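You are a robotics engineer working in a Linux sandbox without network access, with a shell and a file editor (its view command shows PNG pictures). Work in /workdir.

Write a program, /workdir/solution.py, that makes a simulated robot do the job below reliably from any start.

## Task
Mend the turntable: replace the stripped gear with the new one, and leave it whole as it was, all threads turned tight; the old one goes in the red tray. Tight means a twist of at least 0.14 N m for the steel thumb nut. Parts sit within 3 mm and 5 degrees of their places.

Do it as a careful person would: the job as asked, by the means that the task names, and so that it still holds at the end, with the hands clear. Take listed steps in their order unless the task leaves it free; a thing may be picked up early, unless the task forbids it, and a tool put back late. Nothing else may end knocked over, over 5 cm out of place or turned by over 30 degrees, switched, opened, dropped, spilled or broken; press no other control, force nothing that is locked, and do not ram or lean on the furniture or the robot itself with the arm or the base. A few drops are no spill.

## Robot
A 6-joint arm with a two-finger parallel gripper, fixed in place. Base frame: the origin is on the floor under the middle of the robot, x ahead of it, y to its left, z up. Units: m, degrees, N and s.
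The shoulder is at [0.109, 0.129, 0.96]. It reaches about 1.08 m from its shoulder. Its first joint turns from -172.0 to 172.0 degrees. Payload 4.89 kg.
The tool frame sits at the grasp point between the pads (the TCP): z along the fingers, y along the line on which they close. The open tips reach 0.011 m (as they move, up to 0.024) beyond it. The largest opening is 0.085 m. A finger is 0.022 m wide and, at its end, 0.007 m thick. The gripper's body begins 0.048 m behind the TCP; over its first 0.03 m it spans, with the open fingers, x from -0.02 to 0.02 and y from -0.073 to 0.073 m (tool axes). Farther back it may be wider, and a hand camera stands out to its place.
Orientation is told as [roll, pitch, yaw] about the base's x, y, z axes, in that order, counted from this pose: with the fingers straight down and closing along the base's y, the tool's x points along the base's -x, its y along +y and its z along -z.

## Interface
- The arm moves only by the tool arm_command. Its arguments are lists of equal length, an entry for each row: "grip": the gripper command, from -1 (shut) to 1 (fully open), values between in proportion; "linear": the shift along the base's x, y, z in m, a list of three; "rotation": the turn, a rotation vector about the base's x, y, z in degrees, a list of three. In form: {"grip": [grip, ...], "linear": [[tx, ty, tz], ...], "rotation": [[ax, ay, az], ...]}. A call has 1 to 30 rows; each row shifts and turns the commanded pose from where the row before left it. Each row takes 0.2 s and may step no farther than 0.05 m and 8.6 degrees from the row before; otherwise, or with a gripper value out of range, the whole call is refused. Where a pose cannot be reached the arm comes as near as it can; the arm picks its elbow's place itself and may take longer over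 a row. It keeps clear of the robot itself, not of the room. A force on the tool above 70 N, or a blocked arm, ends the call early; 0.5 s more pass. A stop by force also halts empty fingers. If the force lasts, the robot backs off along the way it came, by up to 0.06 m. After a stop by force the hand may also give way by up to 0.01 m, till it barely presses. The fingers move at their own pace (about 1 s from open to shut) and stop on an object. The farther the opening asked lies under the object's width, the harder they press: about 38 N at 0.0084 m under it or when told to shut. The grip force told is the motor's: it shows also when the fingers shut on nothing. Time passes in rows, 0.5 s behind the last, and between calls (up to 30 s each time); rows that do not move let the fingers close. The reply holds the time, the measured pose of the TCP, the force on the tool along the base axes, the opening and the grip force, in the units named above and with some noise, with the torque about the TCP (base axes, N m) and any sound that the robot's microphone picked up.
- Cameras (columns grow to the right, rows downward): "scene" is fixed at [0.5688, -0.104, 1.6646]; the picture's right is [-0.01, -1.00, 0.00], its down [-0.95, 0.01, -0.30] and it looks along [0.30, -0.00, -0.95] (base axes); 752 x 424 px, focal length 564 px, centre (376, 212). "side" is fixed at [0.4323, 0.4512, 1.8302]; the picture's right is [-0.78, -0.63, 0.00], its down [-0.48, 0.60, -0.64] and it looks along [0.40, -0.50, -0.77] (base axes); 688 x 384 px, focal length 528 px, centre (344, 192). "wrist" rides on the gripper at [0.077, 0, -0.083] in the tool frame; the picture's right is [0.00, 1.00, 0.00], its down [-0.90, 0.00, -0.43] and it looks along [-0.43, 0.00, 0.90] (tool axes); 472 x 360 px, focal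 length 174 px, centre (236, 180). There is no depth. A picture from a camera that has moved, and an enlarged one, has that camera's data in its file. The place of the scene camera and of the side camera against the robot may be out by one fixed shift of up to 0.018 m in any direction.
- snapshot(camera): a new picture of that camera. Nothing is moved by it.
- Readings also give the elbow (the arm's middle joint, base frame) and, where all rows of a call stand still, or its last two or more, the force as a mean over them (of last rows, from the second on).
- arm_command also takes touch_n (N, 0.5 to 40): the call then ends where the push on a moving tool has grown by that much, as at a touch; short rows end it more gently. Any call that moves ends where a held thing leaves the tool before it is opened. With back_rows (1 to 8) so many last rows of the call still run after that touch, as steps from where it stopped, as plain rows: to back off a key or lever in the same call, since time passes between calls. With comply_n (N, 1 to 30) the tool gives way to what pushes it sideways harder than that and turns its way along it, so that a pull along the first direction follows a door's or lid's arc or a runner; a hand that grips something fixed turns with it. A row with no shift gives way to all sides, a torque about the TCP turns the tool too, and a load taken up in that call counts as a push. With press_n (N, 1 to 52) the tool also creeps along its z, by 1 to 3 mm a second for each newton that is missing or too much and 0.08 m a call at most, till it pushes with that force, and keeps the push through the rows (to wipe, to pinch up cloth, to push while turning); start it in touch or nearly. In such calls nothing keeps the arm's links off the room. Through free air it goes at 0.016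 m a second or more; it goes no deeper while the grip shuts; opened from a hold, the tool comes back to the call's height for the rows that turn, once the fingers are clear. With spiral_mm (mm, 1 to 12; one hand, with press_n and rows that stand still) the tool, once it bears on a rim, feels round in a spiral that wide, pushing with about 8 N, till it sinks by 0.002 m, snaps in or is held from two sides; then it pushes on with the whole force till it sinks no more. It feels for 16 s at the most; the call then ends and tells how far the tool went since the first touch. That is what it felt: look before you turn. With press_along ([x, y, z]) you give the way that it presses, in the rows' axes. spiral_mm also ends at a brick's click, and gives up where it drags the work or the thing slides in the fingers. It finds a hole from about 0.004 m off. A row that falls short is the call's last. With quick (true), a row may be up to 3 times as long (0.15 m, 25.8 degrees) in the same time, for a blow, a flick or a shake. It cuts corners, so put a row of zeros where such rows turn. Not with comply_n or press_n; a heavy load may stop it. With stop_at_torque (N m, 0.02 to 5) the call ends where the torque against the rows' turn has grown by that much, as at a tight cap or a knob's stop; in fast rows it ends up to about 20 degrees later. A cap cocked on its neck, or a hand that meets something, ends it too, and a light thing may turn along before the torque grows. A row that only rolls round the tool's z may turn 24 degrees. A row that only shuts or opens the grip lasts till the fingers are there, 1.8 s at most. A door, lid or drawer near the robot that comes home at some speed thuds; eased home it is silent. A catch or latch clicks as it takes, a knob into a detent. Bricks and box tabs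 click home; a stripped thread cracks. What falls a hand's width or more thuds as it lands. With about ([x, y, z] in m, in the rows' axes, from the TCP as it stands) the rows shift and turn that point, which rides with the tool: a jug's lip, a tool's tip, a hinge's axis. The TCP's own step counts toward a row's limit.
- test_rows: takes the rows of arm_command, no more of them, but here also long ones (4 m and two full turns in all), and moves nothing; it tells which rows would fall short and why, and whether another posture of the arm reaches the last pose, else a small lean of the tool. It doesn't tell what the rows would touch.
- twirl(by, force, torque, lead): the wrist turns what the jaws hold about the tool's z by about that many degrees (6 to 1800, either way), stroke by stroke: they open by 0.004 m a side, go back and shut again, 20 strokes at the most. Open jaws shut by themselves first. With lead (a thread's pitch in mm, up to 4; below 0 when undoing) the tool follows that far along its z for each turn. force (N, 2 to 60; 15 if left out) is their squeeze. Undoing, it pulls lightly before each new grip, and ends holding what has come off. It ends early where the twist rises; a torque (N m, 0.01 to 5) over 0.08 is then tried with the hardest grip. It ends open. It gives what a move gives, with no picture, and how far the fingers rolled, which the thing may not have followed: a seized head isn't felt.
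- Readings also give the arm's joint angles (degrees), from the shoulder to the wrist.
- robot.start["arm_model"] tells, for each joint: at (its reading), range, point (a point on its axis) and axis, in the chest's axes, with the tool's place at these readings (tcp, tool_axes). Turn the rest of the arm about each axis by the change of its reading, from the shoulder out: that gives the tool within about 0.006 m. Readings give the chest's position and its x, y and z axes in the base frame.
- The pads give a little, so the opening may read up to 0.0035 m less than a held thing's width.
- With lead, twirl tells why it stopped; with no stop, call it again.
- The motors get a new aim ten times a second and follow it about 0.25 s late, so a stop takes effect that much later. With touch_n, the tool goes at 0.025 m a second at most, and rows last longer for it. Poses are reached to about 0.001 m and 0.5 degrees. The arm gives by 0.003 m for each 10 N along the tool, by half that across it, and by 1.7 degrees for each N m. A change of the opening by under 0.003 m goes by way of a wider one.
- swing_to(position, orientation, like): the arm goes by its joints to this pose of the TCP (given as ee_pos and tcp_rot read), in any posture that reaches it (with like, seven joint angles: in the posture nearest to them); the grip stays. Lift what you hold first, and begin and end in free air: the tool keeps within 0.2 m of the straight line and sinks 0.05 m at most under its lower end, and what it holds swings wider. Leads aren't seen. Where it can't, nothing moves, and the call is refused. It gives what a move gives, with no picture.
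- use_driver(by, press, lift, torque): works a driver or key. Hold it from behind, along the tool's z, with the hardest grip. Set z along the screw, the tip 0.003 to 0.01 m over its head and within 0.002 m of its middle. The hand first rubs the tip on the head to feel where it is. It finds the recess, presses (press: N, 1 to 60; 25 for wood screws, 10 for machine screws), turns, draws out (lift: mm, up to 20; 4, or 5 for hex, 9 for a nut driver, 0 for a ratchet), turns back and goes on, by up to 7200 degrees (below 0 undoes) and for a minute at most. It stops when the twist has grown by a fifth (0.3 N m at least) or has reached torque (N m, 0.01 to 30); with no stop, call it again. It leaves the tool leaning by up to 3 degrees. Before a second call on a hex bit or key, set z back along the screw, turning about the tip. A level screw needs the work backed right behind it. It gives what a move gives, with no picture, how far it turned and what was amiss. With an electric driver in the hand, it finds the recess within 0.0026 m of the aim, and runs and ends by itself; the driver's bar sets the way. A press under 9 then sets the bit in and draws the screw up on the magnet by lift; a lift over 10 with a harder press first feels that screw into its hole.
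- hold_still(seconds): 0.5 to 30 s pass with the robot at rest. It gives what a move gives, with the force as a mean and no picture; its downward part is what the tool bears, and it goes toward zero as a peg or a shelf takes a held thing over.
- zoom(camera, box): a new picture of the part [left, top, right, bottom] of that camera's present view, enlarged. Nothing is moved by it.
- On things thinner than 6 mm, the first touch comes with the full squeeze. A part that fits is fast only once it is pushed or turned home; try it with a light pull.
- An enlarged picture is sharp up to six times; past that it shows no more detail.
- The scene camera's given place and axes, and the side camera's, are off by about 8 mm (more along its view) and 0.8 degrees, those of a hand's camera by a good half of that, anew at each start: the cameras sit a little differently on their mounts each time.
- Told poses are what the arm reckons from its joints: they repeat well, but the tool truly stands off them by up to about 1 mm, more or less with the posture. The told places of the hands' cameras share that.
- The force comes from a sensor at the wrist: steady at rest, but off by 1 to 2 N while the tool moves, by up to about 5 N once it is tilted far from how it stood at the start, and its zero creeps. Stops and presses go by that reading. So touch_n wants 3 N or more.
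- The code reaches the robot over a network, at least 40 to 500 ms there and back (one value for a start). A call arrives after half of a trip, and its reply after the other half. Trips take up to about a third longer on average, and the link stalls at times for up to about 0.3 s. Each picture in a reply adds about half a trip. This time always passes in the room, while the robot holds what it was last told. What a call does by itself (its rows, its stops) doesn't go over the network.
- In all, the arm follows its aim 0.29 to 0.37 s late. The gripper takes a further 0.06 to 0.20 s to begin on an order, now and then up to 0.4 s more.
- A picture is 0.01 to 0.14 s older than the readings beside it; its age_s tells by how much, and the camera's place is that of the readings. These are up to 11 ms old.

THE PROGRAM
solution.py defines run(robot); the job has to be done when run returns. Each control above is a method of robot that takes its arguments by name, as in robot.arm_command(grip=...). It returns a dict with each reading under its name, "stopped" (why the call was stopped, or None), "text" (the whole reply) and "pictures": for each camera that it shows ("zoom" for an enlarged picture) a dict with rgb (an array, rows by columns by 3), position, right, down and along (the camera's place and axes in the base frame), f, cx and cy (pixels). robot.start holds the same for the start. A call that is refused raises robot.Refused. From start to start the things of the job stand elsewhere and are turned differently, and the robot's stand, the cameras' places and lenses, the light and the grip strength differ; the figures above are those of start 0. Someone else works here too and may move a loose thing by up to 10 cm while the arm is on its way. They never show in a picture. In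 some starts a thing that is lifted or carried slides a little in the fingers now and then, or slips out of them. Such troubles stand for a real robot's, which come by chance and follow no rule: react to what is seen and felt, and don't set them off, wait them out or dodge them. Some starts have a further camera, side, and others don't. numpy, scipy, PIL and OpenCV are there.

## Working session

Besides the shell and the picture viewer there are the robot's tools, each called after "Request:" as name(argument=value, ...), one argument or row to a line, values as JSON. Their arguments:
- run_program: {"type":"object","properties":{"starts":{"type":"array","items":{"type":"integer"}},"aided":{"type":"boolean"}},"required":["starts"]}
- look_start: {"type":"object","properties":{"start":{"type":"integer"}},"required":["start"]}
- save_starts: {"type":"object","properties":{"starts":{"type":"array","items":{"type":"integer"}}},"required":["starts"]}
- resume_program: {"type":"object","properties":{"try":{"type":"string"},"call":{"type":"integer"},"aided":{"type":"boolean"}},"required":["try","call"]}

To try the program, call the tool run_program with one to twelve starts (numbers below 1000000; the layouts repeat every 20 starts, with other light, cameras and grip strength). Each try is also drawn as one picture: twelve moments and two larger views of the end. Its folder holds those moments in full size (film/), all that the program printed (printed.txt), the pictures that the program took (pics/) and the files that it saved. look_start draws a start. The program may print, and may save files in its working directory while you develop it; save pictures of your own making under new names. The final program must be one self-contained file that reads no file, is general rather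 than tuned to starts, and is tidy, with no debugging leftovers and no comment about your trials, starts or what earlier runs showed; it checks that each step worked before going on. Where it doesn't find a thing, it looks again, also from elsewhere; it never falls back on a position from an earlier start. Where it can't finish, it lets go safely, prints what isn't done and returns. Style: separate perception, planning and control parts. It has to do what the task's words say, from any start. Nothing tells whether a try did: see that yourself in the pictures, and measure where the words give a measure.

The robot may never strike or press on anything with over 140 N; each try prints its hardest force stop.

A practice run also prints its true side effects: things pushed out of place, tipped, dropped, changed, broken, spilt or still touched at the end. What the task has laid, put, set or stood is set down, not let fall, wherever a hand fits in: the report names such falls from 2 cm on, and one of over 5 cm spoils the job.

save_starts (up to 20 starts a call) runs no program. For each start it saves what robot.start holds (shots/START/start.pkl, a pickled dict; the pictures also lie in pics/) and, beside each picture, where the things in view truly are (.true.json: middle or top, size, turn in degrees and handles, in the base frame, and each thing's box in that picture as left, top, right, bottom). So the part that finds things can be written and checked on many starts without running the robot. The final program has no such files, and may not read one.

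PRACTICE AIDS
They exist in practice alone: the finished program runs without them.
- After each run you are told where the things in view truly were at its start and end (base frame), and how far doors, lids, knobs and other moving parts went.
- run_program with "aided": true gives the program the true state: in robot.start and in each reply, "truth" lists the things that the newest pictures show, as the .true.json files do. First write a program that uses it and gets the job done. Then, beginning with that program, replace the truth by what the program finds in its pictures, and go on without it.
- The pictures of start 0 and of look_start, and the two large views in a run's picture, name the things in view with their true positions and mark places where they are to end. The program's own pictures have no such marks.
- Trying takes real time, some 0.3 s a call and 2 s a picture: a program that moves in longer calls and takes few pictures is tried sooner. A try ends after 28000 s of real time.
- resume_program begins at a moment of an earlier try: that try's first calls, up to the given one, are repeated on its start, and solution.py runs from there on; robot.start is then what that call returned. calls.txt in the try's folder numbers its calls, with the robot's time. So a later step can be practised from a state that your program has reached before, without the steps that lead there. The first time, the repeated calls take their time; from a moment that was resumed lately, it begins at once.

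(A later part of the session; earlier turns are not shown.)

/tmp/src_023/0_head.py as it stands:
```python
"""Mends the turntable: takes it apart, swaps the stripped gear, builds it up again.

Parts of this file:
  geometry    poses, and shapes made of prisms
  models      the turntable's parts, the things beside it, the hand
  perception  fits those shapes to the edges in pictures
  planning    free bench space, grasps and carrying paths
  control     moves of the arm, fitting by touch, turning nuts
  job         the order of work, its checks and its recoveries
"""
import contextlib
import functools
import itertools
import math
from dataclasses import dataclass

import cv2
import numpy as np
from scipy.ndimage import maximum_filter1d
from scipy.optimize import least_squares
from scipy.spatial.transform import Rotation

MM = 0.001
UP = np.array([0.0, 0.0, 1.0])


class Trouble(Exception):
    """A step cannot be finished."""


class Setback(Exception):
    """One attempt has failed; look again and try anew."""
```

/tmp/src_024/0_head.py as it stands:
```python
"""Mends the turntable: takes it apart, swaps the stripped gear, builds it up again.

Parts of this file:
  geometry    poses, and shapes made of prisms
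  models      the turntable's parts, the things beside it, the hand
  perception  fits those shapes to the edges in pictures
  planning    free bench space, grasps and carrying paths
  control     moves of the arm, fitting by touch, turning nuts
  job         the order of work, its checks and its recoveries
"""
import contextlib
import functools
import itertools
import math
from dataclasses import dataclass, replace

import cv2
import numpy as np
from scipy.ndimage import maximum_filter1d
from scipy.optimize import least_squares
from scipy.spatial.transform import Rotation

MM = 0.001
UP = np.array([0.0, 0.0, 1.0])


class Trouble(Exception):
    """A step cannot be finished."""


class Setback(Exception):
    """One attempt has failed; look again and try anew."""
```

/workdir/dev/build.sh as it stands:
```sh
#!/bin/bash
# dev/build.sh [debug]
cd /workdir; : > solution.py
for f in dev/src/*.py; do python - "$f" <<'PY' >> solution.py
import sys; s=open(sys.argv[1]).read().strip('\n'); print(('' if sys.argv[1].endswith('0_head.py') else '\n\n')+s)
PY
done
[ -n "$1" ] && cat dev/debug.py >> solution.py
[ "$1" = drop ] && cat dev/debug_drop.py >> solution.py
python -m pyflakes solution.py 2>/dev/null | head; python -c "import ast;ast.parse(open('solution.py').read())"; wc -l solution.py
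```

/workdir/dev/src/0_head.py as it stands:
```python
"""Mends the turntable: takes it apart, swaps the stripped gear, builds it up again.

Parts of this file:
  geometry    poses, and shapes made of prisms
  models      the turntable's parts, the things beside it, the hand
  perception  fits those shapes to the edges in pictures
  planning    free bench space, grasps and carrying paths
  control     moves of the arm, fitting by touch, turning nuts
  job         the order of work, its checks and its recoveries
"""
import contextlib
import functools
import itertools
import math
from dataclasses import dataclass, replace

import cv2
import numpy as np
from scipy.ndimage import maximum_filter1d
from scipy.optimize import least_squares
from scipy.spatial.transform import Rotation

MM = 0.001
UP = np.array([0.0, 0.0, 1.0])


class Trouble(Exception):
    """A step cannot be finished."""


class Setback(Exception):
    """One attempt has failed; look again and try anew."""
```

Request:
run_program(
  starts=[200,201,202,203,204,205,206,207,208,209],
  aided=false,
)

```text
start 200: the program ran to its end; ended at 1058 s after 510 calls; force stops 0; side effects: none; picture: runs/025_start200/film.png
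truly, at the start (base frame, m): new gear middle [0.962, -0.294, 0.771], turned 49.0 degrees; black step gear middle [0.84, -0.077, 0.766], turned -90.0 degrees; brass step gear middle [0.84, -0.106, 0.771], turned -90.0 degrees; aluminium bearing plate middle [0.84, -0.081, 0.786], turned -90.0 degrees; turntable motor middle [0.84, -0.13, 0.796], turned -90.0 degrees; blue index disc middle [0.84, -0.043, 0.8], turned -90.0 degrees; turntable deck middle [0.84, -0.043, 0.811], turned -90.0 degrees; steel thumb nut middle [0.84, -0.173, 0.795], turned -90.0 degrees; stripped gear middle [0.84, -0.043, 0.783], turned -90.0 degrees; red tray top [0.819, -0.284, 0.744], turned 171.0 degrees
truly, at the end (base frame, m): new gear middle [0.841, -0.043, 0.783], turned 139.0 degrees; black step gear middle [0.841, -0.077, 0.766], turned -90.0 degrees; brass step gear middle [0.841, -0.106, 0.771], turned -90.0 degrees; aluminium bearing plate middle [0.841, -0.081, 0.786], turned -90.0 degrees; turntable motor middle [0.841, -0.13, 0.796], turned -90.0 degrees; blue index disc middle [0.841, -0.043, 0.8], turned -90.0 degrees; turntable deck middle [0.841, -0.042, 0.811], turned -91.0 degrees; steel thumb nut middle [0.84, -0.173, 0.795], turned 87.0 degrees; stripped gear middle [0.819, -0.285, 0.775], turned -99.0 degrees; red tray top [0.819, -0.284, 0.744], turned 171.0 degrees
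The turntable is mended, and the stripped gear is in the red tray.

start 201: the program ran to its end; ended at 986 s after 514 calls; force stops 0; side effects: none; picture: runs/025_start201/film.png
truly, at the start (base frame, m): new gear middle [0.808, -0.049, 0.771], turned 31.0 degrees; black step gear middle [0.69, -0.077, 0.766], turned -90.0 degrees; brass step gear middle [0.69, -0.106, 0.771], turned -90.0 degrees; aluminium bearing plate middle [0.69, -0.081, 0.786], turned -90.0 degrees; turntable motor middle [0.69, -0.13, 0.796], turned -90.0 degrees; blue index disc middle [0.69, -0.043, 0.8], turned -90.0 degrees; turntable deck middle [0.69, -0.043, 0.811], turned -90.0 degrees; steel thumb nut middle [0.69, -0.173, 0.795], turned -90.0 degrees; stripped gear middle [0.69, -0.043, 0.783], turned -90.0 degrees; red tray top [0.645, -0.305, 0.744], turned -90.0 degrees; black switch cap middle [0.76, 0.225, 0.748], turned -90.0 degrees; curve tile middle [0.738, 0.294, 0.751], turned -94.0 degrees; buffer stop tile middle [0.655, 0.377, 0.751], turned 2.0 degrees; turntable tile middle [0.738, 0.377, 0.751], turned 178.0 degrees; black switch cap middle [0.82, 0.225, 0.748], turned -90.0 degrees; turntable base middle [0.69, -0.08, 0.77], turned -90.0 degrees
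truly, at the end (base frame, m): new gear middle [0.691, -0.043, 0.783], turned 120.0 degrees; black step gear middle [0.69, -0.076, 0.766], turned -91.0 degrees; brass step gear middle [0.69, -0.105, 0.771], turned -90.0 degrees; aluminium bearing plate middle [0.69, -0.08, 0.786], turned -91.0 degrees; turntable motor middle [0.69, -0.129, 0.796], turned -89.0 degrees; blue index disc middle [0.691, -0.042, 0.8], turned -91.0 degrees; turntable deck middle [0.691, -0.042, 0.811], turned -91.0 degrees; steel thumb nut middle [0.69, -0.173, 0.795], turned 79.0 degrees; stripped gear middle [0.645, -0.305, 0.775], turned 180.0 degrees; red tray top [0.645, -0.305, 0.744], turned -90.0 degrees; black switch cap middle [0.76, 0.225, 0.748], turned -90.0 degrees; curve tile middle [0.738, 0.294, 0.751], turned -94.0 degrees; buffer stop tile middle [0.655, 0.377, 0.751], turned 2.0 degrees; turntable tile middle [0.738, 0.377, 0.751], turned 178.0 degrees; black switch cap middle [0.82, 0.225, 0.748], turned -90.0 degrees; turntable base middle [0.69, -0.08, 0.77], turned -90.0 degrees
The turntable is mended, and the stripped gear is in the red tray.

start 202: the program ran to its end; ended at 1087 s after 545 calls; force stops 0; side effects: none; picture: runs/025_start202/film.png
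truly, at the start (base frame, m): new gear middle [0.912, -0.289, 0.771], turned 52.0 degrees; black step gear middle [0.84, -0.027, 0.766], turned -90.0 degrees; aluminium bearing plate middle [0.84, -0.031, 0.786], turned -90.0 degrees; turntable motor middle [0.84, -0.08, 0.796], turned -90.0 degrees; blue index disc middle [0.84, 0.007, 0.8], turned -90.0 degrees; turntable deck middle [0.84, 0.007, 0.811], turned -90.0 degrees; steel thumb nut middle [0.84, 0.062, 0.795], turned -90.0 degrees; steel thumb nut middle [0.84, -0.123, 0.795], turned -90.0 degrees; stripped gear middle [0.84, 0.007, 0.783], turned -90.0 degrees; red tray top [0.795, -0.255, 0.744], turned -90.0 degrees; brown railcar middle [0.755, -0.402, 0.756], turned -89.0 degrees; purple tank wagon middle [0.703, -0.46, 0.756], turned -93.0 degrees; red tray middle [0.795, -0.255, 0.755], turned -90.0 degrees; white goods wagon middle [0.703, -0.517, 0.756], turned -88.0 degrees; green coal wagon middle [0.797, -0.46, 0.751], turned -87.0 degrees; blue coal wagon middle [0.703, -0.574, 0.751], turned -90.0 degrees
truly, at the end (base frame, m): new gear middle [0.84, 0.007, 0.783], turned 143.0 degrees; black step gear middle [0.84, -0.027, 0.766], turned -91.0 degrees; aluminium bearing plate middle [0.84, -0.03, 0.786], turned -90.0 degrees; turntable motor middle [0.84, -0.08, 0.796], turned -90.0 degrees; blue index disc middle [0.84, 0.007, 0.8], turned -90.0 degrees; turntable deck middle [0.84, 0.007, 0.811], turned -90.0 degrees; steel thumb nut middle [0.84, 0.062, 0.795], turned 83.0 degrees; steel thumb nut middle [0.839, -0.123, 0.795], turned 76.0 degrees; stripped gear middle [0.795, -0.257, 0.775], turned -90.0 degrees; red tray top [0.795, -0.255, 0.744], turned -90.0 degrees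; brown railcar middle [0.755, -0.402, 0.756], turned -89.0 degrees; purple tank wagon middle [0.703, -0.46, 0.756], turned -93.0 degrees; red tray middle [0.795, -0.255, 0.755], turned -90.0 degrees; white goods wagon middle [0.703, -0.517, 0.756], turned -88.0 degrees; green coal wagon middle [0.797, -0.46, 0.751], turned -87.0 degrees; blue coal wagon middle [0.703, -0.574, 0.751], turned -90.0 degrees
fitting the new gear: it has slid in the fingers; trying again
The turntable is mended, and the stripped gear is in the red tray.

start 203: the program ran to its end; ended at 1096 s after 543 calls; force stops 0; side effects: none; picture: runs/025_start203/film.png
truly, at the start (base frame, m): new gear middle [0.849, -0.202, 0.771], turned -58.0 degrees; black step gear middle [0.74, -0.027, 0.766], turned -90.0 degrees; brass step gear middle [0.74, -0.056, 0.771], turned -90.0 degrees; aluminium bearing plate middle [0.74, -0.031, 0.786], turned -90.0 degrees; turntable motor middle [0.74, -0.08, 0.796], turned -90.0 degrees; blue index disc middle [0.74, 0.007, 0.8], turned -90.0 degrees; turntable deck middle [0.74, 0.007, 0.811], turned -90.0 degrees; steel thumb nut middle [0.74, -0.123, 0.795], turned -90.0 degrees; stripped gear middle [0.74, 0.007, 0.783], turned -90.0 degrees; red tray top [0.695, -0.255, 0.744], turned -90.0 degrees; purple tank wagon middle [0.603, -0.46, 0.756], turned -93.0 degrees; white goods wagon middle [0.603, -0.517, 0.756], turned -88.0 degrees; brown railcar middle [0.655, -0.402, 0.756], turned -89.0 degrees; blue coal wagon middle [0.603, -0.574, 0.751], turned -90.0 degrees; green coal wagon middle [0.697, -0.46, 0.751], turned -87.0 degrees; teal tank wagon middle [0.697, -0.517, 0.756], turned -89.0 degrees
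truly, at the end (base frame, m): new gear middle [0.74, 0.008, 0.783], turned 31.0 degrees; black step gear middle [0.74, -0.026, 0.766], turned -90.0 degrees; brass step gear middle [0.74, -0.055, 0.771], turned -90.0 degrees; aluminium bearing plate middle [0.74, -0.03, 0.786], turned -91.0 degrees; turntable motor middle [0.739, -0.079, 0.796], turned -90.0 degrees; blue index disc middle [0.74, 0.008, 0.8], turned -90.0 degrees; turntable deck middle [0.74, 0.008, 0.811], turned -91.0 degrees; steel thumb nut middle [0.739, -0.123, 0.795], turned 82.0 degrees; stripped gear middle [0.695, -0.254, 0.775], turned 180.0 degrees; red tray top [0.695, -0.255, 0.744], turned -90.0 degrees; purple tank wagon middle [0.603, -0.46, 0.756], turned -93.0 degrees; white goods wagon middle [0.603, -0.517, 0.756], turned -88.0 degrees; brown railcar middle [0.655, -0.402, 0.756], turned -89.0 degrees; blue coal wagon middle [0.603, -0.574, 0.751], turned -90.0 degrees; green coal wagon middle [0.697, -0.46, 0.751], turned -87.0 degrees; teal tank wagon middle [0.697, -0.517, 0.756], turned -89.0 degrees
fitting the new gear: it has slid in the fingers; trying again
The turntable is mended, and the stripped gear is in the red tray.

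start 204: the program ran to its end; ended at 997 s after 509 calls; force stops 0; side effects: none; picture: runs/025_start204/film.png
truly, at the start (base frame, m): new gear middle [0.839, -0.238, 0.771], turned 166.0 degrees; black step gear middle [0.74, -0.077, 0.766], turned -90.0 degrees; brass step gear middle [0.74, -0.106, 0.771], turned -90.0 degrees; aluminium bearing plate middle [0.74, -0.081, 0.786], turned -90.0 degrees; turntable motor middle [0.74, -0.13, 0.796], turned -90.0 degrees; blue index disc middle [0.74, -0.043, 0.8], turned -90.0 degrees; turntable deck middle [0.74, -0.043, 0.811], turned -90.0 degrees; steel thumb nut middle [0.74, 0.012, 0.795], turned -90.0 degrees; steel thumb nut middle [0.74, -0.173, 0.795], turned -90.0 degrees; stripped gear middle [0.74, -0.043, 0.783], turned -90.0 degrees; red tray top [0.695, -0.305, 0.744], turned -90.0 degrees; purple tank wagon middle [0.603, -0.51, 0.756], turned -93.0 degrees; white goods wagon middle [0.603, -0.567, 0.756], turned -88.0 degrees; blue coal wagon middle [0.603, -0.624, 0.751], turned -90.0 degrees
truly, at the end (base frame, m): new gear middle [0.74, -0.043, 0.783], turned -103.0 degrees; black step gear middle [0.74, -0.077, 0.766], turned -90.0 degrees; brass step gear middle [0.74, -0.106, 0.771], turned -90.0 degrees; aluminium bearing plate middle [0.74, -0.081, 0.786], turned -90.0 degrees; turntable motor middle [0.74, -0.13, 0.796], turned -90.0 degrees; blue index disc middle [0.741, -0.043, 0.8], turned -90.0 degrees; turntable deck middle [0.741, -0.043, 0.811], turned -90.0 degrees; steel thumb nut middle [0.74, 0.012, 0.795], turned 82.0 degrees; steel thumb nut middle [0.74, -0.173, 0.795], turned 82.0 degrees; stripped gear middle [0.695, -0.306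, 0.775], turned -90.0 degrees; red tray top [0.695, -0.305, 0.744], turned -90.0 degrees; purple tank wagon middle [0.603, -0.51, 0.756], turned -93.0 degrees; white goods wagon middle [0.603, -0.567, 0.756], turned -88.0 degrees; blue coal wagon middle [0.603, -0.624, 0.751], turned -90.0 degrees
fitting the motor: it has shifted in the fingers; trying again
fitting the motor: the motor slipped out of the fingers; trying again
The turntable is mended, and the stripped gear is in the red tray.

start 205: the program ran to its end; ended at 990 s after 513 calls; force stops 0; side effects: none; picture: runs/025_start205/film.png
truly, at the start (base frame, m): new gear middle [0.914, -0.247, 0.771], turned -18.0 degrees; black step gear middle [0.84, 0.023, 0.766], turned -90.0 degrees; brass step gear middle [0.84, -0.006, 0.771], turned -90.0 degrees; aluminium bearing plate middle [0.84, 0.019, 0.786], turned -90.0 degrees; turntable motor middle [0.84, -0.03, 0.796], turned -90.0 degrees; blue index disc middle [0.84, 0.057, 0.8], turned -90.0 degrees; turntable deck middle [0.84, 0.057, 0.811], turned -90.0 degrees; steel thumb nut middle [0.84, 0.112, 0.795], turned -90.0 degrees; steel thumb nut middle [0.84, -0.073, 0.795], turned -90.0 degrees; stripped gear middle [0.84, 0.057, 0.783], turned -90.0 degrees; red tray top [0.795, -0.205, 0.744], turned -90.0 degrees
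truly, at the end (base frame, m): new gear middle [0.841, 0.057, 0.783], turned 72.0 degrees; black step gear middle [0.84, 0.023, 0.766], turned -90.0 degrees; brass step gear middle [0.84, -0.006, 0.771], turned -90.0 degrees; aluminium bearing plate middle [0.84, 0.02, 0.786], turned -91.0 degrees; turntable motor middle [0.84, -0.029, 0.796], turned -90.0 degrees; blue index disc middle [0.841, 0.058, 0.8], turned -90.0 degrees; turntable deck middle [0.841, 0.057, 0.811], turned -91.0 degrees; steel thumb nut middle [0.841, 0.112, 0.795], turned 83.0 degrees; steel thumb nut middle [0.84, -0.073, 0.795], turned 77.0 degrees; stripped gear middle [0.795, -0.206, 0.775], turned -91.0 degrees; red tray top [0.795, -0.205, 0.744], turned -90.0 degrees
The turntable is mended, and the stripped gear is in the red tray.

start 206: the program ran to its end; ended at 1082 s after 509 calls; force stops 0; side effects: none; picture: runs/025_start206/film.png
truly, at the start (base frame, m): new gear middle [0.88, -0.333, 0.771], turned -141.0 degrees; black step gear middle [0.79, -0.077, 0.766], turned -90.0 degrees; brass step gear middle [0.79, -0.106, 0.771], turned -90.0 degrees; aluminium bearing plate middle [0.79, -0.081, 0.786], turned -90.0 degrees; turntable motor middle [0.79, -0.13, 0.796], turned -90.0 degrees; blue index disc middle [0.79, -0.043, 0.8], turned -90.0 degrees; turntable deck middle [0.79, -0.043, 0.811], turned -90.0 degrees; steel thumb nut middle [0.79, -0.173, 0.795], turned -90.0 degrees; stripped gear middle [0.79, -0.043, 0.783], turned -90.0 degrees; red tray top [0.745, -0.305, 0.744], turned -90.0 degrees; red tray middle [0.745, -0.305, 0.755], turned -90.0 degrees; brown railcar middle [0.705, -0.452, 0.756], turned -89.0 degrees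; purple tank wagon middle [0.653, -0.51, 0.756], turned -93.0 degrees
truly, at the end (base frame, m): new gear middle [0.79, -0.043, 0.783], turned -51.0 degrees; black step gear middle [0.79, -0.077, 0.766], turned -90.0 degrees; brass step gear middle [0.79, -0.106, 0.771], turned -90.0 degrees; aluminium bearing plate middle [0.79, -0.08, 0.786], turned -90.0 degrees; turntable motor middle [0.79, -0.129, 0.796], turned -90.0 degrees; blue index disc middle [0.79, -0.043, 0.8], turned -90.0 degrees; turntable deck middle [0.79, -0.043, 0.811], turned -90.0 degrees; steel thumb nut middle [0.79, -0.173, 0.795], turned 83.0 degrees; stripped gear middle [0.745, -0.305, 0.775], turned 179.0 degrees; red tray top [0.745, -0.305, 0.744], turned -90.0 degrees; red tray middle [0.745, -0.305, 0.755], turned -90.0 degrees; brown railcar middle [0.705, -0.452, 0.756], turned -89.0 degrees; purple tank wagon middle [0.653, -0.51, 0.756], turned -93.0 degrees
The turntable is mended, and the stripped gear is in the red tray.

start 207: the program ran to its end; ended at 941 s after 510 calls; force stops 0; side effects: none; picture: runs/025_start207/film.png
truly, at the start (base frame, m): new gear middle [0.945, -0.199, 0.771], turned -34.0 degrees; black step gear middle [0.84, 0.023, 0.766], turned -90.0 degrees; brass step gear middle [0.84, -0.006, 0.771], turned -90.0 degrees; aluminium bearing plate middle [0.84, 0.019, 0.786], turned -90.0 degrees; turntable motor middle [0.84, -0.03, 0.796], turned -90.0 degrees; blue index disc middle [0.84, 0.057, 0.8], turned -90.0 degrees; turntable deck middle [0.84, 0.057, 0.811], turned -90.0 degrees; steel thumb nut middle [0.84, 0.112, 0.795], turned -90.0 degrees; steel thumb nut middle [0.84, -0.073, 0.795], turned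 -90.0 degrees; stripped gear middle [0.84, 0.057, 0.783], turned -90.0 degrees; red tray top [0.795, -0.205, 0.744], turned -90.0 degrees; purple tank wagon middle [0.703, -0.41, 0.756], turned -93.0 degrees; white goods wagon middle [0.703, -0.467, 0.756], turned -88.0 degrees; blue coal wagon middle [0.703, -0.524, 0.751], turned -90.0 degrees
truly, at the end (base frame, m): new gear middle [0.841, 0.057, 0.783], turned 56.0 degrees; black step gear middle [0.841, 0.023, 0.766], turned -90.0 degrees; brass step gear middle [0.841, -0.006, 0.771], turned -91.0 degrees; aluminium bearing plate middle [0.84, 0.019, 0.786], turned -91.0 degrees; turntable motor middle [0.84, -0.03, 0.796], turned -90.0 degrees; blue index disc middle [0.841, 0.057, 0.8], turned -91.0 degrees; turntable deck middle [0.841, 0.057, 0.811], turned -91.0 degrees; steel thumb nut middle [0.841, 0.112, 0.795], turned 84.0 degrees; steel thumb nut middle [0.84, -0.073, 0.795], turned 84.0 degrees; stripped gear middle [0.795, -0.205, 0.775], turned 180.0 degrees; red tray top [0.795, -0.205, 0.744], turned -90.0 degrees; purple tank wagon middle [0.703, -0.41, 0.756], turned -93.0 degrees; white goods wagon middle [0.703, -0.467, 0.756], turned -88.0 degrees; blue coal wagon middle [0.703, -0.524, 0.751], turned -90.0 degrees
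The turntable is mended, and the stripped gear is in the red tray.

start 208: the program ran to its end; ended at 1044 s after 539 calls; force stops 0; side effects: none; picture: runs/025_start208/film.png
truly, at the start (base frame, m): new gear middle [0.907, -0.378, 0.771], turned 100.0 degrees; black step gear middle [0.79, -0.127, 0.766], turned -90.0 degrees; brass step gear middle [0.79, -0.156, 0.771], turned -90.0 degrees; aluminium bearing plate middle [0.79, -0.131, 0.786], turned -90.0 degrees; turntable motor middle [0.79, -0.18, 0.796], turned -90.0 degrees; blue index disc middle [0.79, -0.093, 0.8], turned -90.0 degrees; turntable deck middle [0.79, -0.093, 0.811], turned -90.0 degrees; steel thumb nut middle [0.79, -0.223, 0.795], turned -90.0 degrees; stripped gear middle [0.79, -0.093, 0.783], turned -90.0 degrees; red tray top [0.745, -0.355, 0.744], turned -90.0 degrees; black switch cap middle [0.86, 0.175, 0.748], turned -90.0 degrees; buffer stop tile middle [0.755, 0.327, 0.751], turned 2.0 degrees; curve tile middle [0.838, 0.244, 0.751], turned -94.0 degrees; turntable base middle [0.79, -0.13, 0.77], turned -90.0 degrees; turntable tile middle [0.838, 0.327, 0.751], turned 178.0 degrees; black switch cap middle [0.92, 0.175, 0.748], turned -90.0 degrees
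truly, at the end (base frame, m): new gear middle [0.792, -0.093, 0.783], turned -171.0 degrees; black step gear middle [0.791, -0.127, 0.766], turned -90.0 degrees; brass step gear middle [0.791, -0.156, 0.771], turned -90.0 degrees; aluminium bearing plate middle [0.792, -0.13, 0.786], turned -90.0 degrees; turntable motor middle [0.791, -0.18, 0.796], turned -90.0 degrees; blue index disc middle [0.792, -0.092, 0.8], turned -91.0 degrees; turntable deck middle [0.792, -0.093, 0.811], turned -91.0 degrees; steel thumb nut middle [0.791, -0.223, 0.795], turned 78.0 degrees; stripped gear middle [0.745, -0.357, 0.775], turned -90.0 degrees; red tray top [0.745, -0.355, 0.744], turned -90.0 degrees; black switch cap middle [0.86, 0.175, 0.748], turned -90.0 degrees; buffer stop tile middle [0.755, 0.327, 0.751], turned 2.0 degrees; curve tile middle [0.838, 0.244, 0.751], turned -94.0 degrees; turntable base middle [0.791, -0.13, 0.77], turned -90.0 degrees; turntable tile middle [0.838, 0.327, 0.751], turned 178.0 degrees; black switch cap middle [0.92, 0.175, 0.748], turned -90.0 degrees
fitting the thumb nut at the deck: the thumb nut at the deck is not where it was; trying again
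The turntable is mended, and the stripped gear is in the red tray.

start 209: the program ran to its end; ended at 1088 s after 530 calls; force stops 0; side effects: none; picture: runs/025_start209/film.png
truly, at the start (base frame, m): new gear middle [0.777, -0.218, 0.771], turned 161.0 degrees; black step gear middle [0.69, -0.027, 0.766], turned -90.0 degrees; brass step gear middle [0.69, -0.056, 0.771], turned -90.0 degrees; aluminium bearing plate middle [0.69, -0.031, 0.786], turned -90.0 degrees; turntable motor middle [0.69, -0.08, 0.796], turned -90.0 degrees; blue index disc middle [0.69, 0.007, 0.8], turned -90.0 degrees; turntable deck middle [0.69, 0.007, 0.811], turned -90.0 degrees; steel thumb nut middle [0.69, -0.123, 0.795], turned -90.0 degrees; stripped gear middle [0.69, 0.007, 0.783], turned -90.0 degrees; red tray top [0.645, -0.255, 0.744], turned -90.0 degrees; turntable base middle [0.69, -0.03, 0.77], turned -90.0 degrees; black switch cap middle [0.76, 0.275, 0.748], turned -90.0 degrees
truly, at the end (base frame, m): new gear middle [0.69, 0.007, 0.783], turned -106.0 degrees; black step gear middle [0.69, -0.027, 0.766], turned -90.0 degrees; brass step gear middle [0.69, -0.056, 0.771], turned -90.0 degrees; aluminium bearing plate middle [0.69, -0.031, 0.786], turned -90.0 degrees; turntable motor middle [0.69, -0.08, 0.796], turned -90.0 degrees; blue index disc middle [0.69, 0.006, 0.8], turned -90.0 degrees; turntable deck middle [0.691, 0.007, 0.811], turned -90.0 degrees; steel thumb nut middle [0.69, -0.123, 0.795], turned 80.0 degrees; stripped gear middle [0.646, -0.255, 0.775], turned 180.0 degrees; red tray top [0.645, -0.255, 0.744], turned -90.0 degrees; turntable base middle [0.69, -0.03, 0.77], turned -90.0 degrees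; black switch cap middle [0.76, 0.275, 0.748], turned -90.0 degrees
fitting the new gear: the new gear is not where it was; trying again
The turntable is mended, and the stripped gear is in the red tray.
```

```bash
cd /workdir; ls runs/025_start204 runs/025_start204/film | head -40; grep -n twirl runs/025_start20*/calls.txt | cut -c1-220 | head -24; grep -h twirl runs/024_start124/log.txt | cut -c1-420
```

```text
runs/025_start204:
calls.txt
film
film.png
pics
printed.txt
solution.py

runs/025_start204/film:
00_0s.png
01_37s.png
02_91s.png
03_134s.png
04_169s.png
05_236s.png
06_302s.png
07_420s.png
08_525s.png
09_750s.png
10_880s.png
11_997s.png
runs/025_start200/calls.txt:386:386 806.5 s twirl
runs/025_start200/calls.txt:441:441 939.8 s twirl
runs/025_start201/calls.txt:388:388 745.2 s twirl
runs/025_start201/calls.txt:443:443 873.0 s twirl
runs/025_start202/calls.txt:421:421 849.4 s twirl
runs/025_start202/calls.txt:476:476 980.1 s twirl
runs/025_start203/calls.txt:419:419 851.1 s twirl
runs/025_start203/calls.txt:474:474 983.5 s twirl
runs/025_start204/calls.txt:386:386 750.4 s twirl
runs/025_start204/calls.txt:441:441 877.4 s twirl
runs/025_start205/calls.txt:389:389 754.4 s twirl
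runs/025_start205/calls.txt:444:444 883.3 s twirl
runs/025_start206/calls.txt:385:385 825.3 s twirl
runs/025_start206/calls.txt:440:440 963.8 s twirl
runs/025_start207/calls.txt:386:386 716.6 s twirl
runs/025_start207/calls.txt:441:441 839.5 s twirl
runs/025_start208/calls.txt:415:415 818.2 s twirl
runs/025_start208/calls.txt:470:470 942.6 s twirl
runs/025_start209/calls.txt:406:406 847.5 s twirl
runs/025_start209/calls.txt:461:461 977.7 s twirl
      # 583 1244.5 twirl [0.7401, 0.0119, 0.819] [0.2, -0.2, -13.0] F [0.8, 1.3, -0.1] w 0.0335 {'by': 720, 'force': 30, 'lead': 1.0, 'torque': 0.2} ['mean force: [0.57, 1.29, -0.14]', 'fingers rolled: 231.0', 'strokes: 4', 'stopped: the twist at the wrist rose to the torque asked for']
      # 638 1367.2 twirl [0.7397, -0.173, 0.8186] [0.2, -0.3, -22.9] F [0.7, 1.6, 0.1] w 0.0325 {'by': 720, 'force': 30, 'lead': 1.0, 'torque': 0.2} ['mean force: [0.67, 1.61, 0.03]', 'fingers rolled: 224.0', 'strokes: 4', 'stopped: the twist at the wrist rose to the torque asked for']
```

View /workdir/runs/025_start204/film.png

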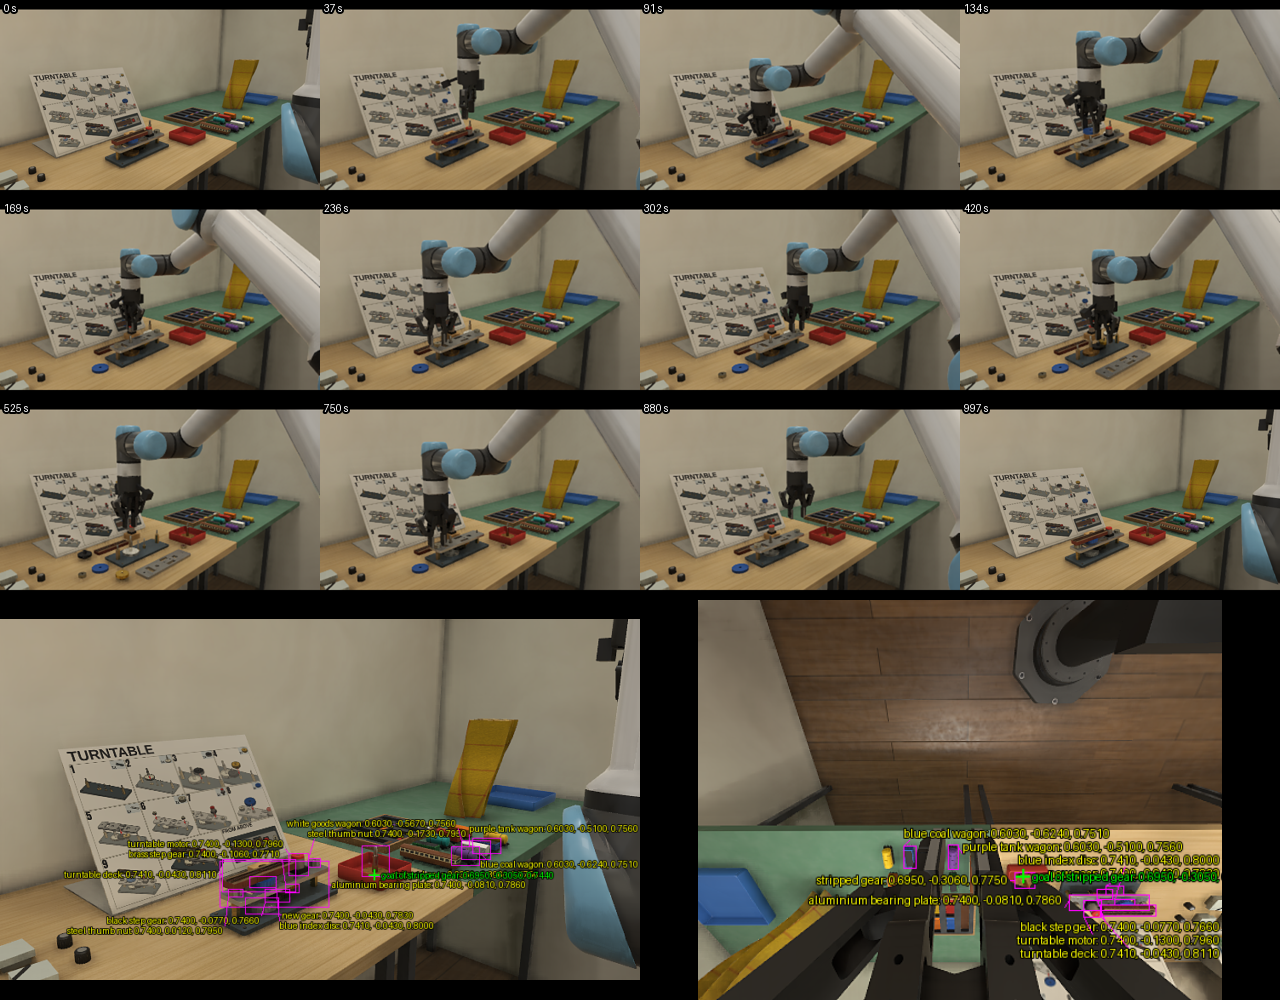

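```bash
cd /workdir && cat > solution.py <<'EOF'
def run(robot):
    def row(a): return robot.arm_command(grip=[-1]*3, linear=[[0,0,0]]*3, rotation=[[0,0,a],[0,0,0],[0,0,0]])
    m0 = robot.hold_still(seconds=1)['moment'][2]
    robot.arm_command(grip=[-1], linear=[[0,0,0]], rotation=[[0,0,0]])
    r = row(0); print('zero', m0, 'shut', r['moment'][2], r['gripper_width'])
    print('undo', [(r['tcp_rot'][2], round(r['moment'][2]-m0, 3)) for r in (row(a) for a in [0.5]*14+[2]*10+[6]*5)])
EOF
```

```text
(no output)
```

Request:
resume_program(
  try="025_start204",
  call=386,
  aided=false,
)

```text
start 204: the program ran to its end; ended at 794 s after 32 calls; force stops 0; side effects: tt nut0 is still touched; picture: runs/026_start204/film.png
truly, at the start (base frame, m): new gear middle [0.839, -0.238, 0.771], turned 166.0 degrees; black step gear middle [0.74, -0.077, 0.766], turned -90.0 degrees; brass step gear middle [0.74, -0.106, 0.771], turned -90.0 degrees; aluminium bearing plate middle [0.74, -0.081, 0.786], turned -90.0 degrees; turntable motor middle [0.74, -0.13, 0.796], turned -90.0 degrees; blue index disc middle [0.74, -0.043, 0.8], turned -90.0 degrees; turntable deck middle [0.74, -0.043, 0.811], turned -90.0 degrees; steel thumb nut middle [0.74, 0.012, 0.795], turned -90.0 degrees; steel thumb nut middle [0.74, -0.173, 0.795], turned -90.0 degrees; stripped gear middle [0.74, -0.043, 0.783], turned -90.0 degrees; red tray top [0.695, -0.305, 0.744], turned -90.0 degrees; purple tank wagon middle [0.603, -0.51, 0.756], turned -93.0 degrees; white goods wagon middle [0.603, -0.567, 0.756], turned -88.0 degrees; blue coal wagon middle [0.603, -0.624, 0.751], turned -90.0 degrees
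truly, at the end (base frame, m): new gear middle [0.74, -0.043, 0.783], turned -103.0 degrees; black step gear middle [0.74, -0.077, 0.766], turned -90.0 degrees; brass step gear middle [0.74, -0.106, 0.771], turned -90.0 degrees; aluminium bearing plate middle [0.74, -0.081, 0.786], turned -90.0 degrees; turntable motor middle [0.865, -0.16, 0.767], turned -90.0 degrees; blue index disc middle [0.74, 0.08, 0.744], turned -90.0 degrees; turntable deck middle [0.84, -0.041, 0.747], turned -90.0 degrees; steel thumb nut middle [0.74, 0.012, 0.796], turned 139.0 degrees; steel thumb nut middle [0.65, -0.22, 0.745], turned -132.0 degrees; stripped gear middle [0.695, -0.306, 0.775], turned -90.0 degrees; red tray top [0.695, -0.305, 0.744], turned -90.0 degrees; turntable base middle [0.74, -0.08, 0.77], turned -90.0 degrees; wooden motor rest middle [0.865, -0.16, 0.75], turned -90.0 degrees; black switch cap middle [0.81, 0.225, 0.748], turned -90.0 degrees; black switch cap middle [0.87, 0.225, 0.748], turned -90.0 degrees; turntable leaflet middle [1.005, -0.074, 0.873], turned -89.0 degrees
zero -0.01 shut -0.08 0.0221
undo [(-10.0, -0.09), (-9.6, -0.03), (-9.0, -0.09), (-8.5, -0.08), (-7.9, -0.09), (-7.5, -0.03), (-7.1, -0.07), (-6.6, -0.09), (-6.1, -0.04), (-5.6, -0.02), (-5.0, -0.09), (-4.5, -0.07), (-3.9, -0.07), (-3.5, -0.07), (-1.5, -0.07), (0.6, -0.03), (2.6, -0.03), (4.6, -0.04), (6.6, -0.03), (8.6, -0.04), (10.6, -0.03), (12.6, -0.04), (14.6, -0.04), (16.6, -0.03), (22.5, 0.0), (28.5, -0.02), (34.4, -0.02), (40.5, -0.01), (46.7, -0.03)]
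```

```bash
cd /workdir && cat > solution.py <<'EOF'
def run(robot):
    def row(a): return robot.arm_command(grip=[-1]*3, linear=[[0,0,0]]*3, rotation=[[0,0,a],[0,0,0],[0,0,0]])
    print('zero', [robot.hold_still(seconds=0.5)['moment'][2] for _ in range(8)])
    robot.arm_command(grip=[-1], linear=[[0,0,0]], rotation=[[0,0,0]])
    print('shut', [(r['moment'][2], r['ft_force']) for r in (row(0) for _ in range(4))])
    out = []
    for a in [-1]*30:
        r = row(a); t = [t for t in robot.snapshot(camera='wrist')['truth'] if 'nut' in t['name'] and t['centre'][2] > .78]
        out.append((r['tcp_rot'][2], r['moment'][2], t and t[0]['yaw']))
    print('tighten', out)
EOF
```

```text
(no output)
```

Request:
resume_program(
  try="025_start204",
  call=386,
  aided=true,
)

```text
start 204: the program ran to its end; ended at 811 s after 73 calls; force stops 0; side effects: tt nut0 is still touched; picture: runs/027_start204/film.png
truly, at the start (base frame, m): new gear middle [0.839, -0.238, 0.771], turned 166.0 degrees; black step gear middle [0.74, -0.077, 0.766], turned -90.0 degrees; brass step gear middle [0.74, -0.106, 0.771], turned -90.0 degrees; aluminium bearing plate middle [0.74, -0.081, 0.786], turned -90.0 degrees; turntable motor middle [0.74, -0.13, 0.796], turned -90.0 degrees; blue index disc middle [0.74, -0.043, 0.8], turned -90.0 degrees; turntable deck middle [0.74, -0.043, 0.811], turned -90.0 degrees; steel thumb nut middle [0.74, 0.012, 0.795], turned -90.0 degrees; steel thumb nut middle [0.74, -0.173, 0.795], turned -90.0 degrees; stripped gear middle [0.74, -0.043, 0.783], turned -90.0 degrees; red tray top [0.695, -0.305, 0.744], turned -90.0 degrees; purple tank wagon middle [0.603, -0.51, 0.756], turned -93.0 degrees; white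 goods wagon middle [0.603, -0.567, 0.756], turned -88.0 degrees; blue coal wagon middle [0.603, -0.624, 0.751], turned -90.0 degrees
truly, at the end (base frame, m): new gear middle [0.74, -0.043, 0.783], turned -103.0 degrees; black step gear middle [0.74, -0.077, 0.766], turned -90.0 degrees; brass step gear middle [0.74, -0.105, 0.771], turned -90.0 degrees; aluminium bearing plate middle [0.74, -0.081, 0.786], turned -90.0 degrees; turntable motor middle [0.865, -0.16, 0.767], turned -90.0 degrees; blue index disc middle [0.74, 0.08, 0.744], turned -90.0 degrees; turntable deck middle [0.84, -0.041, 0.747], turned -90.0 degrees; steel thumb nut middle [0.74, 0.012, 0.795], turned 74.0 degrees; steel thumb nut middle [0.65, -0.22, 0.745], turned -132.0 degrees; stripped gear middle [0.695, -0.306, 0.775], turned -90.0 degrees; red tray top [0.695, -0.305, 0.744], turned -90.0 degrees; turntable base middle [0.74, -0.08, 0.77], turned -90.0 degrees; wooden motor rest middle [0.865, -0.16, 0.75], turned -90.0 degrees; black switch cap middle [0.81, 0.225, 0.748], turned -90.0 degrees; black switch cap middle [0.87, 0.225, 0.748], turned -90.0 degrees; turntable leaflet middle [1.005, -0.074, 0.873], turned -89.0 degrees
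zero [-0.01, -0.02, -0.01, -0.01, -0.02, -0.02, -0.01, 0.0]
shut [(0.02, [0.7, 1.1, -0.7]), (-0.02, [-0.1, -0.8, 0.0]), (-0.06, [-0.7, -1.2, -0.3]), (-0.06, [-0.3, 0.1, -0.5])]
tighten [(-11.0, 0.02, 82.0), (-12.1, 0.07, 82.0), (-13.1, 0.04, 82.0), (-14.0, 0.1, 82.0), (-15.0, 0.07, 81.0), (-16.2, 0.04, 81.0), (-17.1, 0.06, 81.0), (-18.1, 0.08, 81.0), (-19.0, 0.09, 81.0), (-20.0, 0.04, 81.0), (-20.9, 0.09, 80.0), (-22.0, 0.11, 80.0), (-22.8, 0.16, 80.0), (-23.9, 0.16, 80.0), (-25.1, 0.18, 79.0), (-25.9, 0.13, 79.0), (-26.8, 0.11, 78.0), (-28.2, 0.2, 78.0), (-29.0, 0.18, 77.0), (-29.8, 0.12, 77.0), (-31.0, 0.14, 77.0), (-31.8, 0.12, 76.0), (-33.2, 0.13, 76.0), (-34.0, 0.12, 75.0), (-34.8, 0.12, 75.0), (-36.2, 0.15, 75.0), (-37.0, 0.12, 75.0), (-37.8, 0.09, 74.0), (-39.0, 0.14, 74.0), (-39.9, 0.12, 74.0)]
```

```bash
cd /workdir && cp dev/solution_v1.py solution.py && md5sum solution.py; sed -n '60,100p' runs/025_start204/calls.txt | tr '\n' ';'; echo; grep -n -A14 "== taking off the thumb nut at the deck" runs/024_start124/log.txt | cut -c1-210 | head -30; grep -B9 -A2 -m1 "twirl" runs/024_start124/log.txt | cut -c1-250
```

```text
d40e45076f0763e165f52d54897e31a6  solution.py
60 136.6 s arm_command;61 140.0 s arm_command;62 142.7 s arm_command;63 144.0 s arm_command;64 145.4 s arm_command;65 146.8 s arm_command;66 146.9 s zoom;67 151.4 s arm_command;68 151.6 s zoom;69 152.0 s zoom;70 153.1 s arm_command;71 155.7 s arm_command;72 157.2 s arm_command;73 159.8 s arm_command;74 162.0 s arm_command;75 162.1 s zoom;76 163.2 s arm_command;77 163.3 s zoom;78 164.4 s arm_command;79 166.6 s arm_command;80 169.2 s arm_command;81 170.6 s arm_command;82 171.8 s arm_command;83 173.2 s arm_command;84 173.3 s zoom;85 177.0 s arm_command;86 177.2 s zoom;87 177.5 s zoom;88 178.6 s arm_command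;89 180.2 s arm_command;90 182.9 s arm_command;91 184.3 s arm_command;92 185.8 s arm_command;93 189.6 s arm_command;94 190.8 s arm_command;95 194.5 s arm_command;96 195.4 s arm_command;97 197.0 s arm_command;98 200.8 s arm_command;99 202.1 s arm_command;100 205.9 s arm_command;
193:== taking off the thumb nut at the deck 418.0 # 170
194-  pick thumb nut at the deck [740.2  12.1 818.1] yaw -90 lean 0 -> [740.4 139.6 768.1] yaw -90 lean 0 
195-      # 171 421.8 12 d[-125.   172.3    0. ] r[ 0.   0.  -0.2] [0.7402, 0.0121, 0.865] [0.1, 0.0, -90.2] F [0.3, 0.3, 0.5] w 0.0363  
196-  look[56] turntable share 0.82 n 535 shift [-0.2 -0.  -0. ] spin 0.0 | true-est [ 0.1  0.4 -0.1] yaw 0.1 tilt 0/0
197-  look[57] thumb nut at the deck share 0.67 n 51 shift [ 0.  -0.5 -0. ] spin 0.0 | true-est [-0.1  0.4 -0.6] yaw -0.0 tilt 0/0
198-      # 174 423.2 1 d[-0.2  0.   0. ] r[0.  0.  0.1] [0.7402, 0.0122, 0.8652] [0.1, 0.1, -90.2] F [0.2, 0.3, 0.4] w 0.0363  
199-      # 175 424.8 4 d[0. 0. 0.] r[  0.    0.  -88.2] [0.7403, 0.0122, 0.8652] [0.0, 0.1, -178.4] F [0.8, -0.1, 0.6] w 0.0363  
200-      # 176 427.5 10 d[  0.    0.  -47.1] r[0. 0. 0.] [0.7402, 0.0122, 0.8175] [0.0, 0.1, -178.2] F [0.1, 0.4, 0.7] w 0.0363 {'touch_n': 6} 
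201-      # 177 428.8 3 d[0. 0. 0.] r[0. 0. 0.] [0.7403, 0.0121, 0.8177] [0.0, 0.1, -178.2] F [0.2, 0.5, 0.6] w 0.0363  ['mean force: [0.27, 0.51, 0.62]']
202-      # 178 430.1 1 d[0. 0. 0.] r[0. 0. 0.] [0.7403, 0.012, 0.8177] [0.0, 0.1, -178.2] F [0.3, -0.2, 0.5] w 0.022  ['mean force: [0.29, 0.11, 0.54]']
203-      # 179 434.0 15 d[0.  0.  0.9] r[  0.   0. 336.] [0.7403, 0.012, 0.8186] [0.0, 0.2, 158.0] F [2.7, -1.2, 0.8] w 0.022  
204-      # 180 435.0 1 d[0. 0. 0.] r[0. 0. 0.] [0.7396, 0.0126, 0.8187] [0.0, 0.1, 157.6] F [0.6, 0.4, 0.7] w 0.0319  ['mean force: [0.92, -0.09, 0.42]']
205-      # 181 438.7 15 d[0. 0. 0.] r[   0.    0. -336.] [0.7404, 0.0123, 0.8194] [-0.3, -0.1, -178.3] F [0.5, 0.7, 0.7] w 0.0319  
206-      # 182 439.6 1 d[0. 0. 0.] r[0. 0. 0.] [0.7404, 0.0123, 0.8192] [-0.3, -0.1, -178.1] F [0.7, 0.7, 0.6] w 0.0319  ['mean force: [0.49, 0.66, 0.69]']
207-      # 183 440.9 1 d[0. 0. 0.] r[0. 0. 0.] [0.7404, 0.012, 0.8193] [-0.3, -0.1, -178.1] F [0.3, -0.9, 0.7] w 0.022  ['mean force: [0.5, -0.26, 0.78]']
      # 574 1202.5 14 d[ 0.   0.  -0.9] r[   0.    0. -325.] [0.7404, 0.0118, 0.8199] [0.1, 0.1, -167.7] F [3.1, 4.2, -0.3] w 0.022 {'stop_at_torque': 0.25} 
      # 575 1204.2 1 d[0. 0. 0.] r[0. 0. 0.] [0.7404, 0.0119, 0.8199] [0.2, 0.1, -167.9] F [0.4, 1.0, -0.1] w 0.0316  ['mean force: [0.59, 1.24, -0.1]']
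      # 576 1207.7 14 d[0. 0. 0.] r[  0.    0.  325.6] [0.7399, 0.0113, 0.8195] [0.1, -0.1, 158.3] F [0.2, 1.6, -0.1] w 0.0316  
      # 577 1208.6 1 d[0. 0. 0.] r[0. 0. 0.] [0.7399, 0.0113, 0.8196] [0.1, -0.1, 158.1] F [0.5, 1.5, -0.1] w 0.0316  ['mean force: [0.4, 1.61, -0.19]']
      # 578 1209.9 1 d[0. 0. 0.] r[0. 0. 0.] [0.7401, 0.0118, 0.8196] [0.0, -0.1, 158.1] F [1.5, 3.8, 0.1] w 0.022  ['mean force: [1.09, 2.92, -0.03]']
      # 579 1213.4 14 d[ 0.   0.  -0.9] r[   0.    0. -325.] [0.7402, 0.0118, 0.8188] [0.0, 0.1, -166.8] F [0.6, 1.5, 0.1] w 0.022 {'stop_at_torque': 0.25} 
      # 580 1214.5 1 d[0. 0. 0.] r[0. 0. 0.] [0.7402, 0.0119, 0.8189] [0.0, 0.1, -166.8] F [0.8, 1.3, 0.1] w 0.0325  ['mean force: [0.76, 1.41, 0.14]']
      # 581 1216.5 7 d[0. 0. 0.] r[  0.    0.  156.4] [0.7396, 0.0118, 0.8189] [0.2, 0.0, -10.4] F [0.4, 1.5, 0.0] w 0.0325  
      # 582 1217.4 1 d[ 0.   0.  -0.1] r[0. 0. 0.] [0.7396, 0.0117, 0.8189] [0.2, 0.0, -10.6] F [0.4, 1.6, -0.3] w 0.0325  
      # 583 1244.5 twirl [0.7401, 0.0119, 0.819] [0.2, -0.2, -13.0] F [0.8, 1.3, -0.1] w 0.0335 {'by': 720, 'force': 30, 'lead': 1.0, 'torque': 0.2} ['mean force: [0.57, 1.29, -0.14]', 'fingers rolled: 231.0', 'strokes: 4', 'stopped: the twist at the
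  tighten True
      # 584 1245.5 1 d[0. 0. 0.] r[0. 0. 0.] [0.7401, 0.0119, 0.819] [0.2, -0.2, -13.0] F [0.5, 1.4, -0.1] w 0.0415  ['mean force: [0.69, 1.3, -0.04]']
```

```bash
cd /workdir && cat > solution.py <<'EOF'
def run(robot):
    def yaws():
        t = robot.snapshot(camera='wrist')['truth']
        return [(x['name'][-5:], x['yaw']) for x in t if ('nut' in x['name'] and x['centre'][2] > .78) or 'plate' in x['name']]
    print(yaws())
    for torque in (0.14, 0.2, 0.2, 0.25, 0.3, 0.4, 0.6):
        r = robot.twirl(by=120, force=60, lead=1.0, torque=torque)
        print(torque, [l for l in r['text'].split('\n') if l.split(':')[0] in ('fingers rolled', 'strokes', 'stopped') or 'sound' in l or 'crack' in l], r['time'], yaws())
EOF
```

```text
(no output)
```

Request:
resume_program(
  try="025_start204",
  call=386,
  aided=true,
)

```text
start 204: the program ran to its end; ended at 870 s after 15 calls; force stops 0; side effects: none; picture: runs/028_start204/film.png
truly, at the start (base frame, m): new gear middle [0.839, -0.238, 0.771], turned 166.0 degrees; black step gear middle [0.74, -0.077, 0.766], turned -90.0 degrees; brass step gear middle [0.74, -0.106, 0.771], turned -90.0 degrees; aluminium bearing plate middle [0.74, -0.081, 0.786], turned -90.0 degrees; turntable motor middle [0.74, -0.13, 0.796], turned -90.0 degrees; blue index disc middle [0.74, -0.043, 0.8], turned -90.0 degrees; turntable deck middle [0.74, -0.043, 0.811], turned -90.0 degrees; steel thumb nut middle [0.74, 0.012, 0.795], turned -90.0 degrees; steel thumb nut middle [0.74, -0.173, 0.795], turned -90.0 degrees; stripped gear middle [0.74, -0.043, 0.783], turned -90.0 degrees; red tray top [0.695, -0.305, 0.744], turned -90.0 degrees; purple tank wagon middle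 [0.603, -0.51, 0.756], turned -93.0 degrees; white goods wagon middle [0.603, -0.567, 0.756], turned -88.0 degrees; blue coal wagon middle [0.603, -0.624, 0.751], turned -90.0 degrees
truly, at the end (base frame, m): new gear middle [0.74, -0.043, 0.783], turned -103.0 degrees; black step gear middle [0.74, -0.077, 0.766], turned -90.0 degrees; brass step gear middle [0.74, -0.105, 0.771], turned -90.0 degrees; aluminium bearing plate middle [0.74, -0.081, 0.786], turned -90.0 degrees; turntable motor middle [0.865, -0.16, 0.767], turned -90.0 degrees; blue index disc middle [0.74, 0.08, 0.744], turned -90.0 degrees; turntable deck middle [0.84, -0.041, 0.747], turned -90.0 degrees; steel thumb nut middle [0.74, 0.012, 0.795], turned 69.0 degrees; steel thumb nut middle [0.65, -0.22, 0.745], turned -132.0 degrees; stripped gear middle [0.695, -0.306, 0.775], turned -90.0 degrees; red tray top [0.695, -0.305, 0.744], turned -90.0 degrees; turntable base middle [0.74, -0.08, 0.77], turned -90.0 degrees; wooden motor rest middle [0.865, -0.16, 0.75], turned -90.0 degrees; black switch cap middle [0.81, 0.225, 0.748], turned -90.0 degrees; black switch cap middle [0.87, 0.225, 0.748], turned -90.0 degrees; turntable leaflet middle [1.005, -0.074, 0.873], turned -89.0 degrees
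[('plate', -90.0), ('b nut', 82.0)]
0.14 ['fingers rolled: 0.0', 'strokes: 2', 'stopped: the twist at the wrist rose to the torque asked for'] 764.2 [('plate', -90.0), ('b nut', 88.0)]
0.2 ['fingers rolled: 0.0', 'strokes: 2', 'stopped: the twist at the wrist rose to the torque asked for'] 778.3 [('plate', -90.0), ('b nut', 82.0)]
0.2 ['fingers rolled: 0.0', 'strokes: 2', 'stopped: the twist at the wrist rose to the torque asked for'] 792.1 [('plate', -90.0), ('b nut', 78.0)]
0.25 ['fingers rolled: 0.0', 'strokes: 2', 'stopped: the twist at the wrist rose to the torque asked for'] 805.6 [('plate', -90.0), ('b nut', 76.0)]
0.3 ['fingers rolled: 120.0', 'strokes: 2'] 816.3 [('plate', -90.0), ('b nut', 72.0)]
0.4 ['fingers rolled: 120.0', 'strokes: 2'] 843.0 [('plate', -90.0), ('b nut', 70.0)]
0.6 ['fingers rolled: 120.0', 'strokes: 2'] 869.5 [('plate', -90.0), ('b nut', 69.0)]
```

```bash
cd /workdir && cp dev/solution_v1.py solution.py
```

```text
(no output)
```

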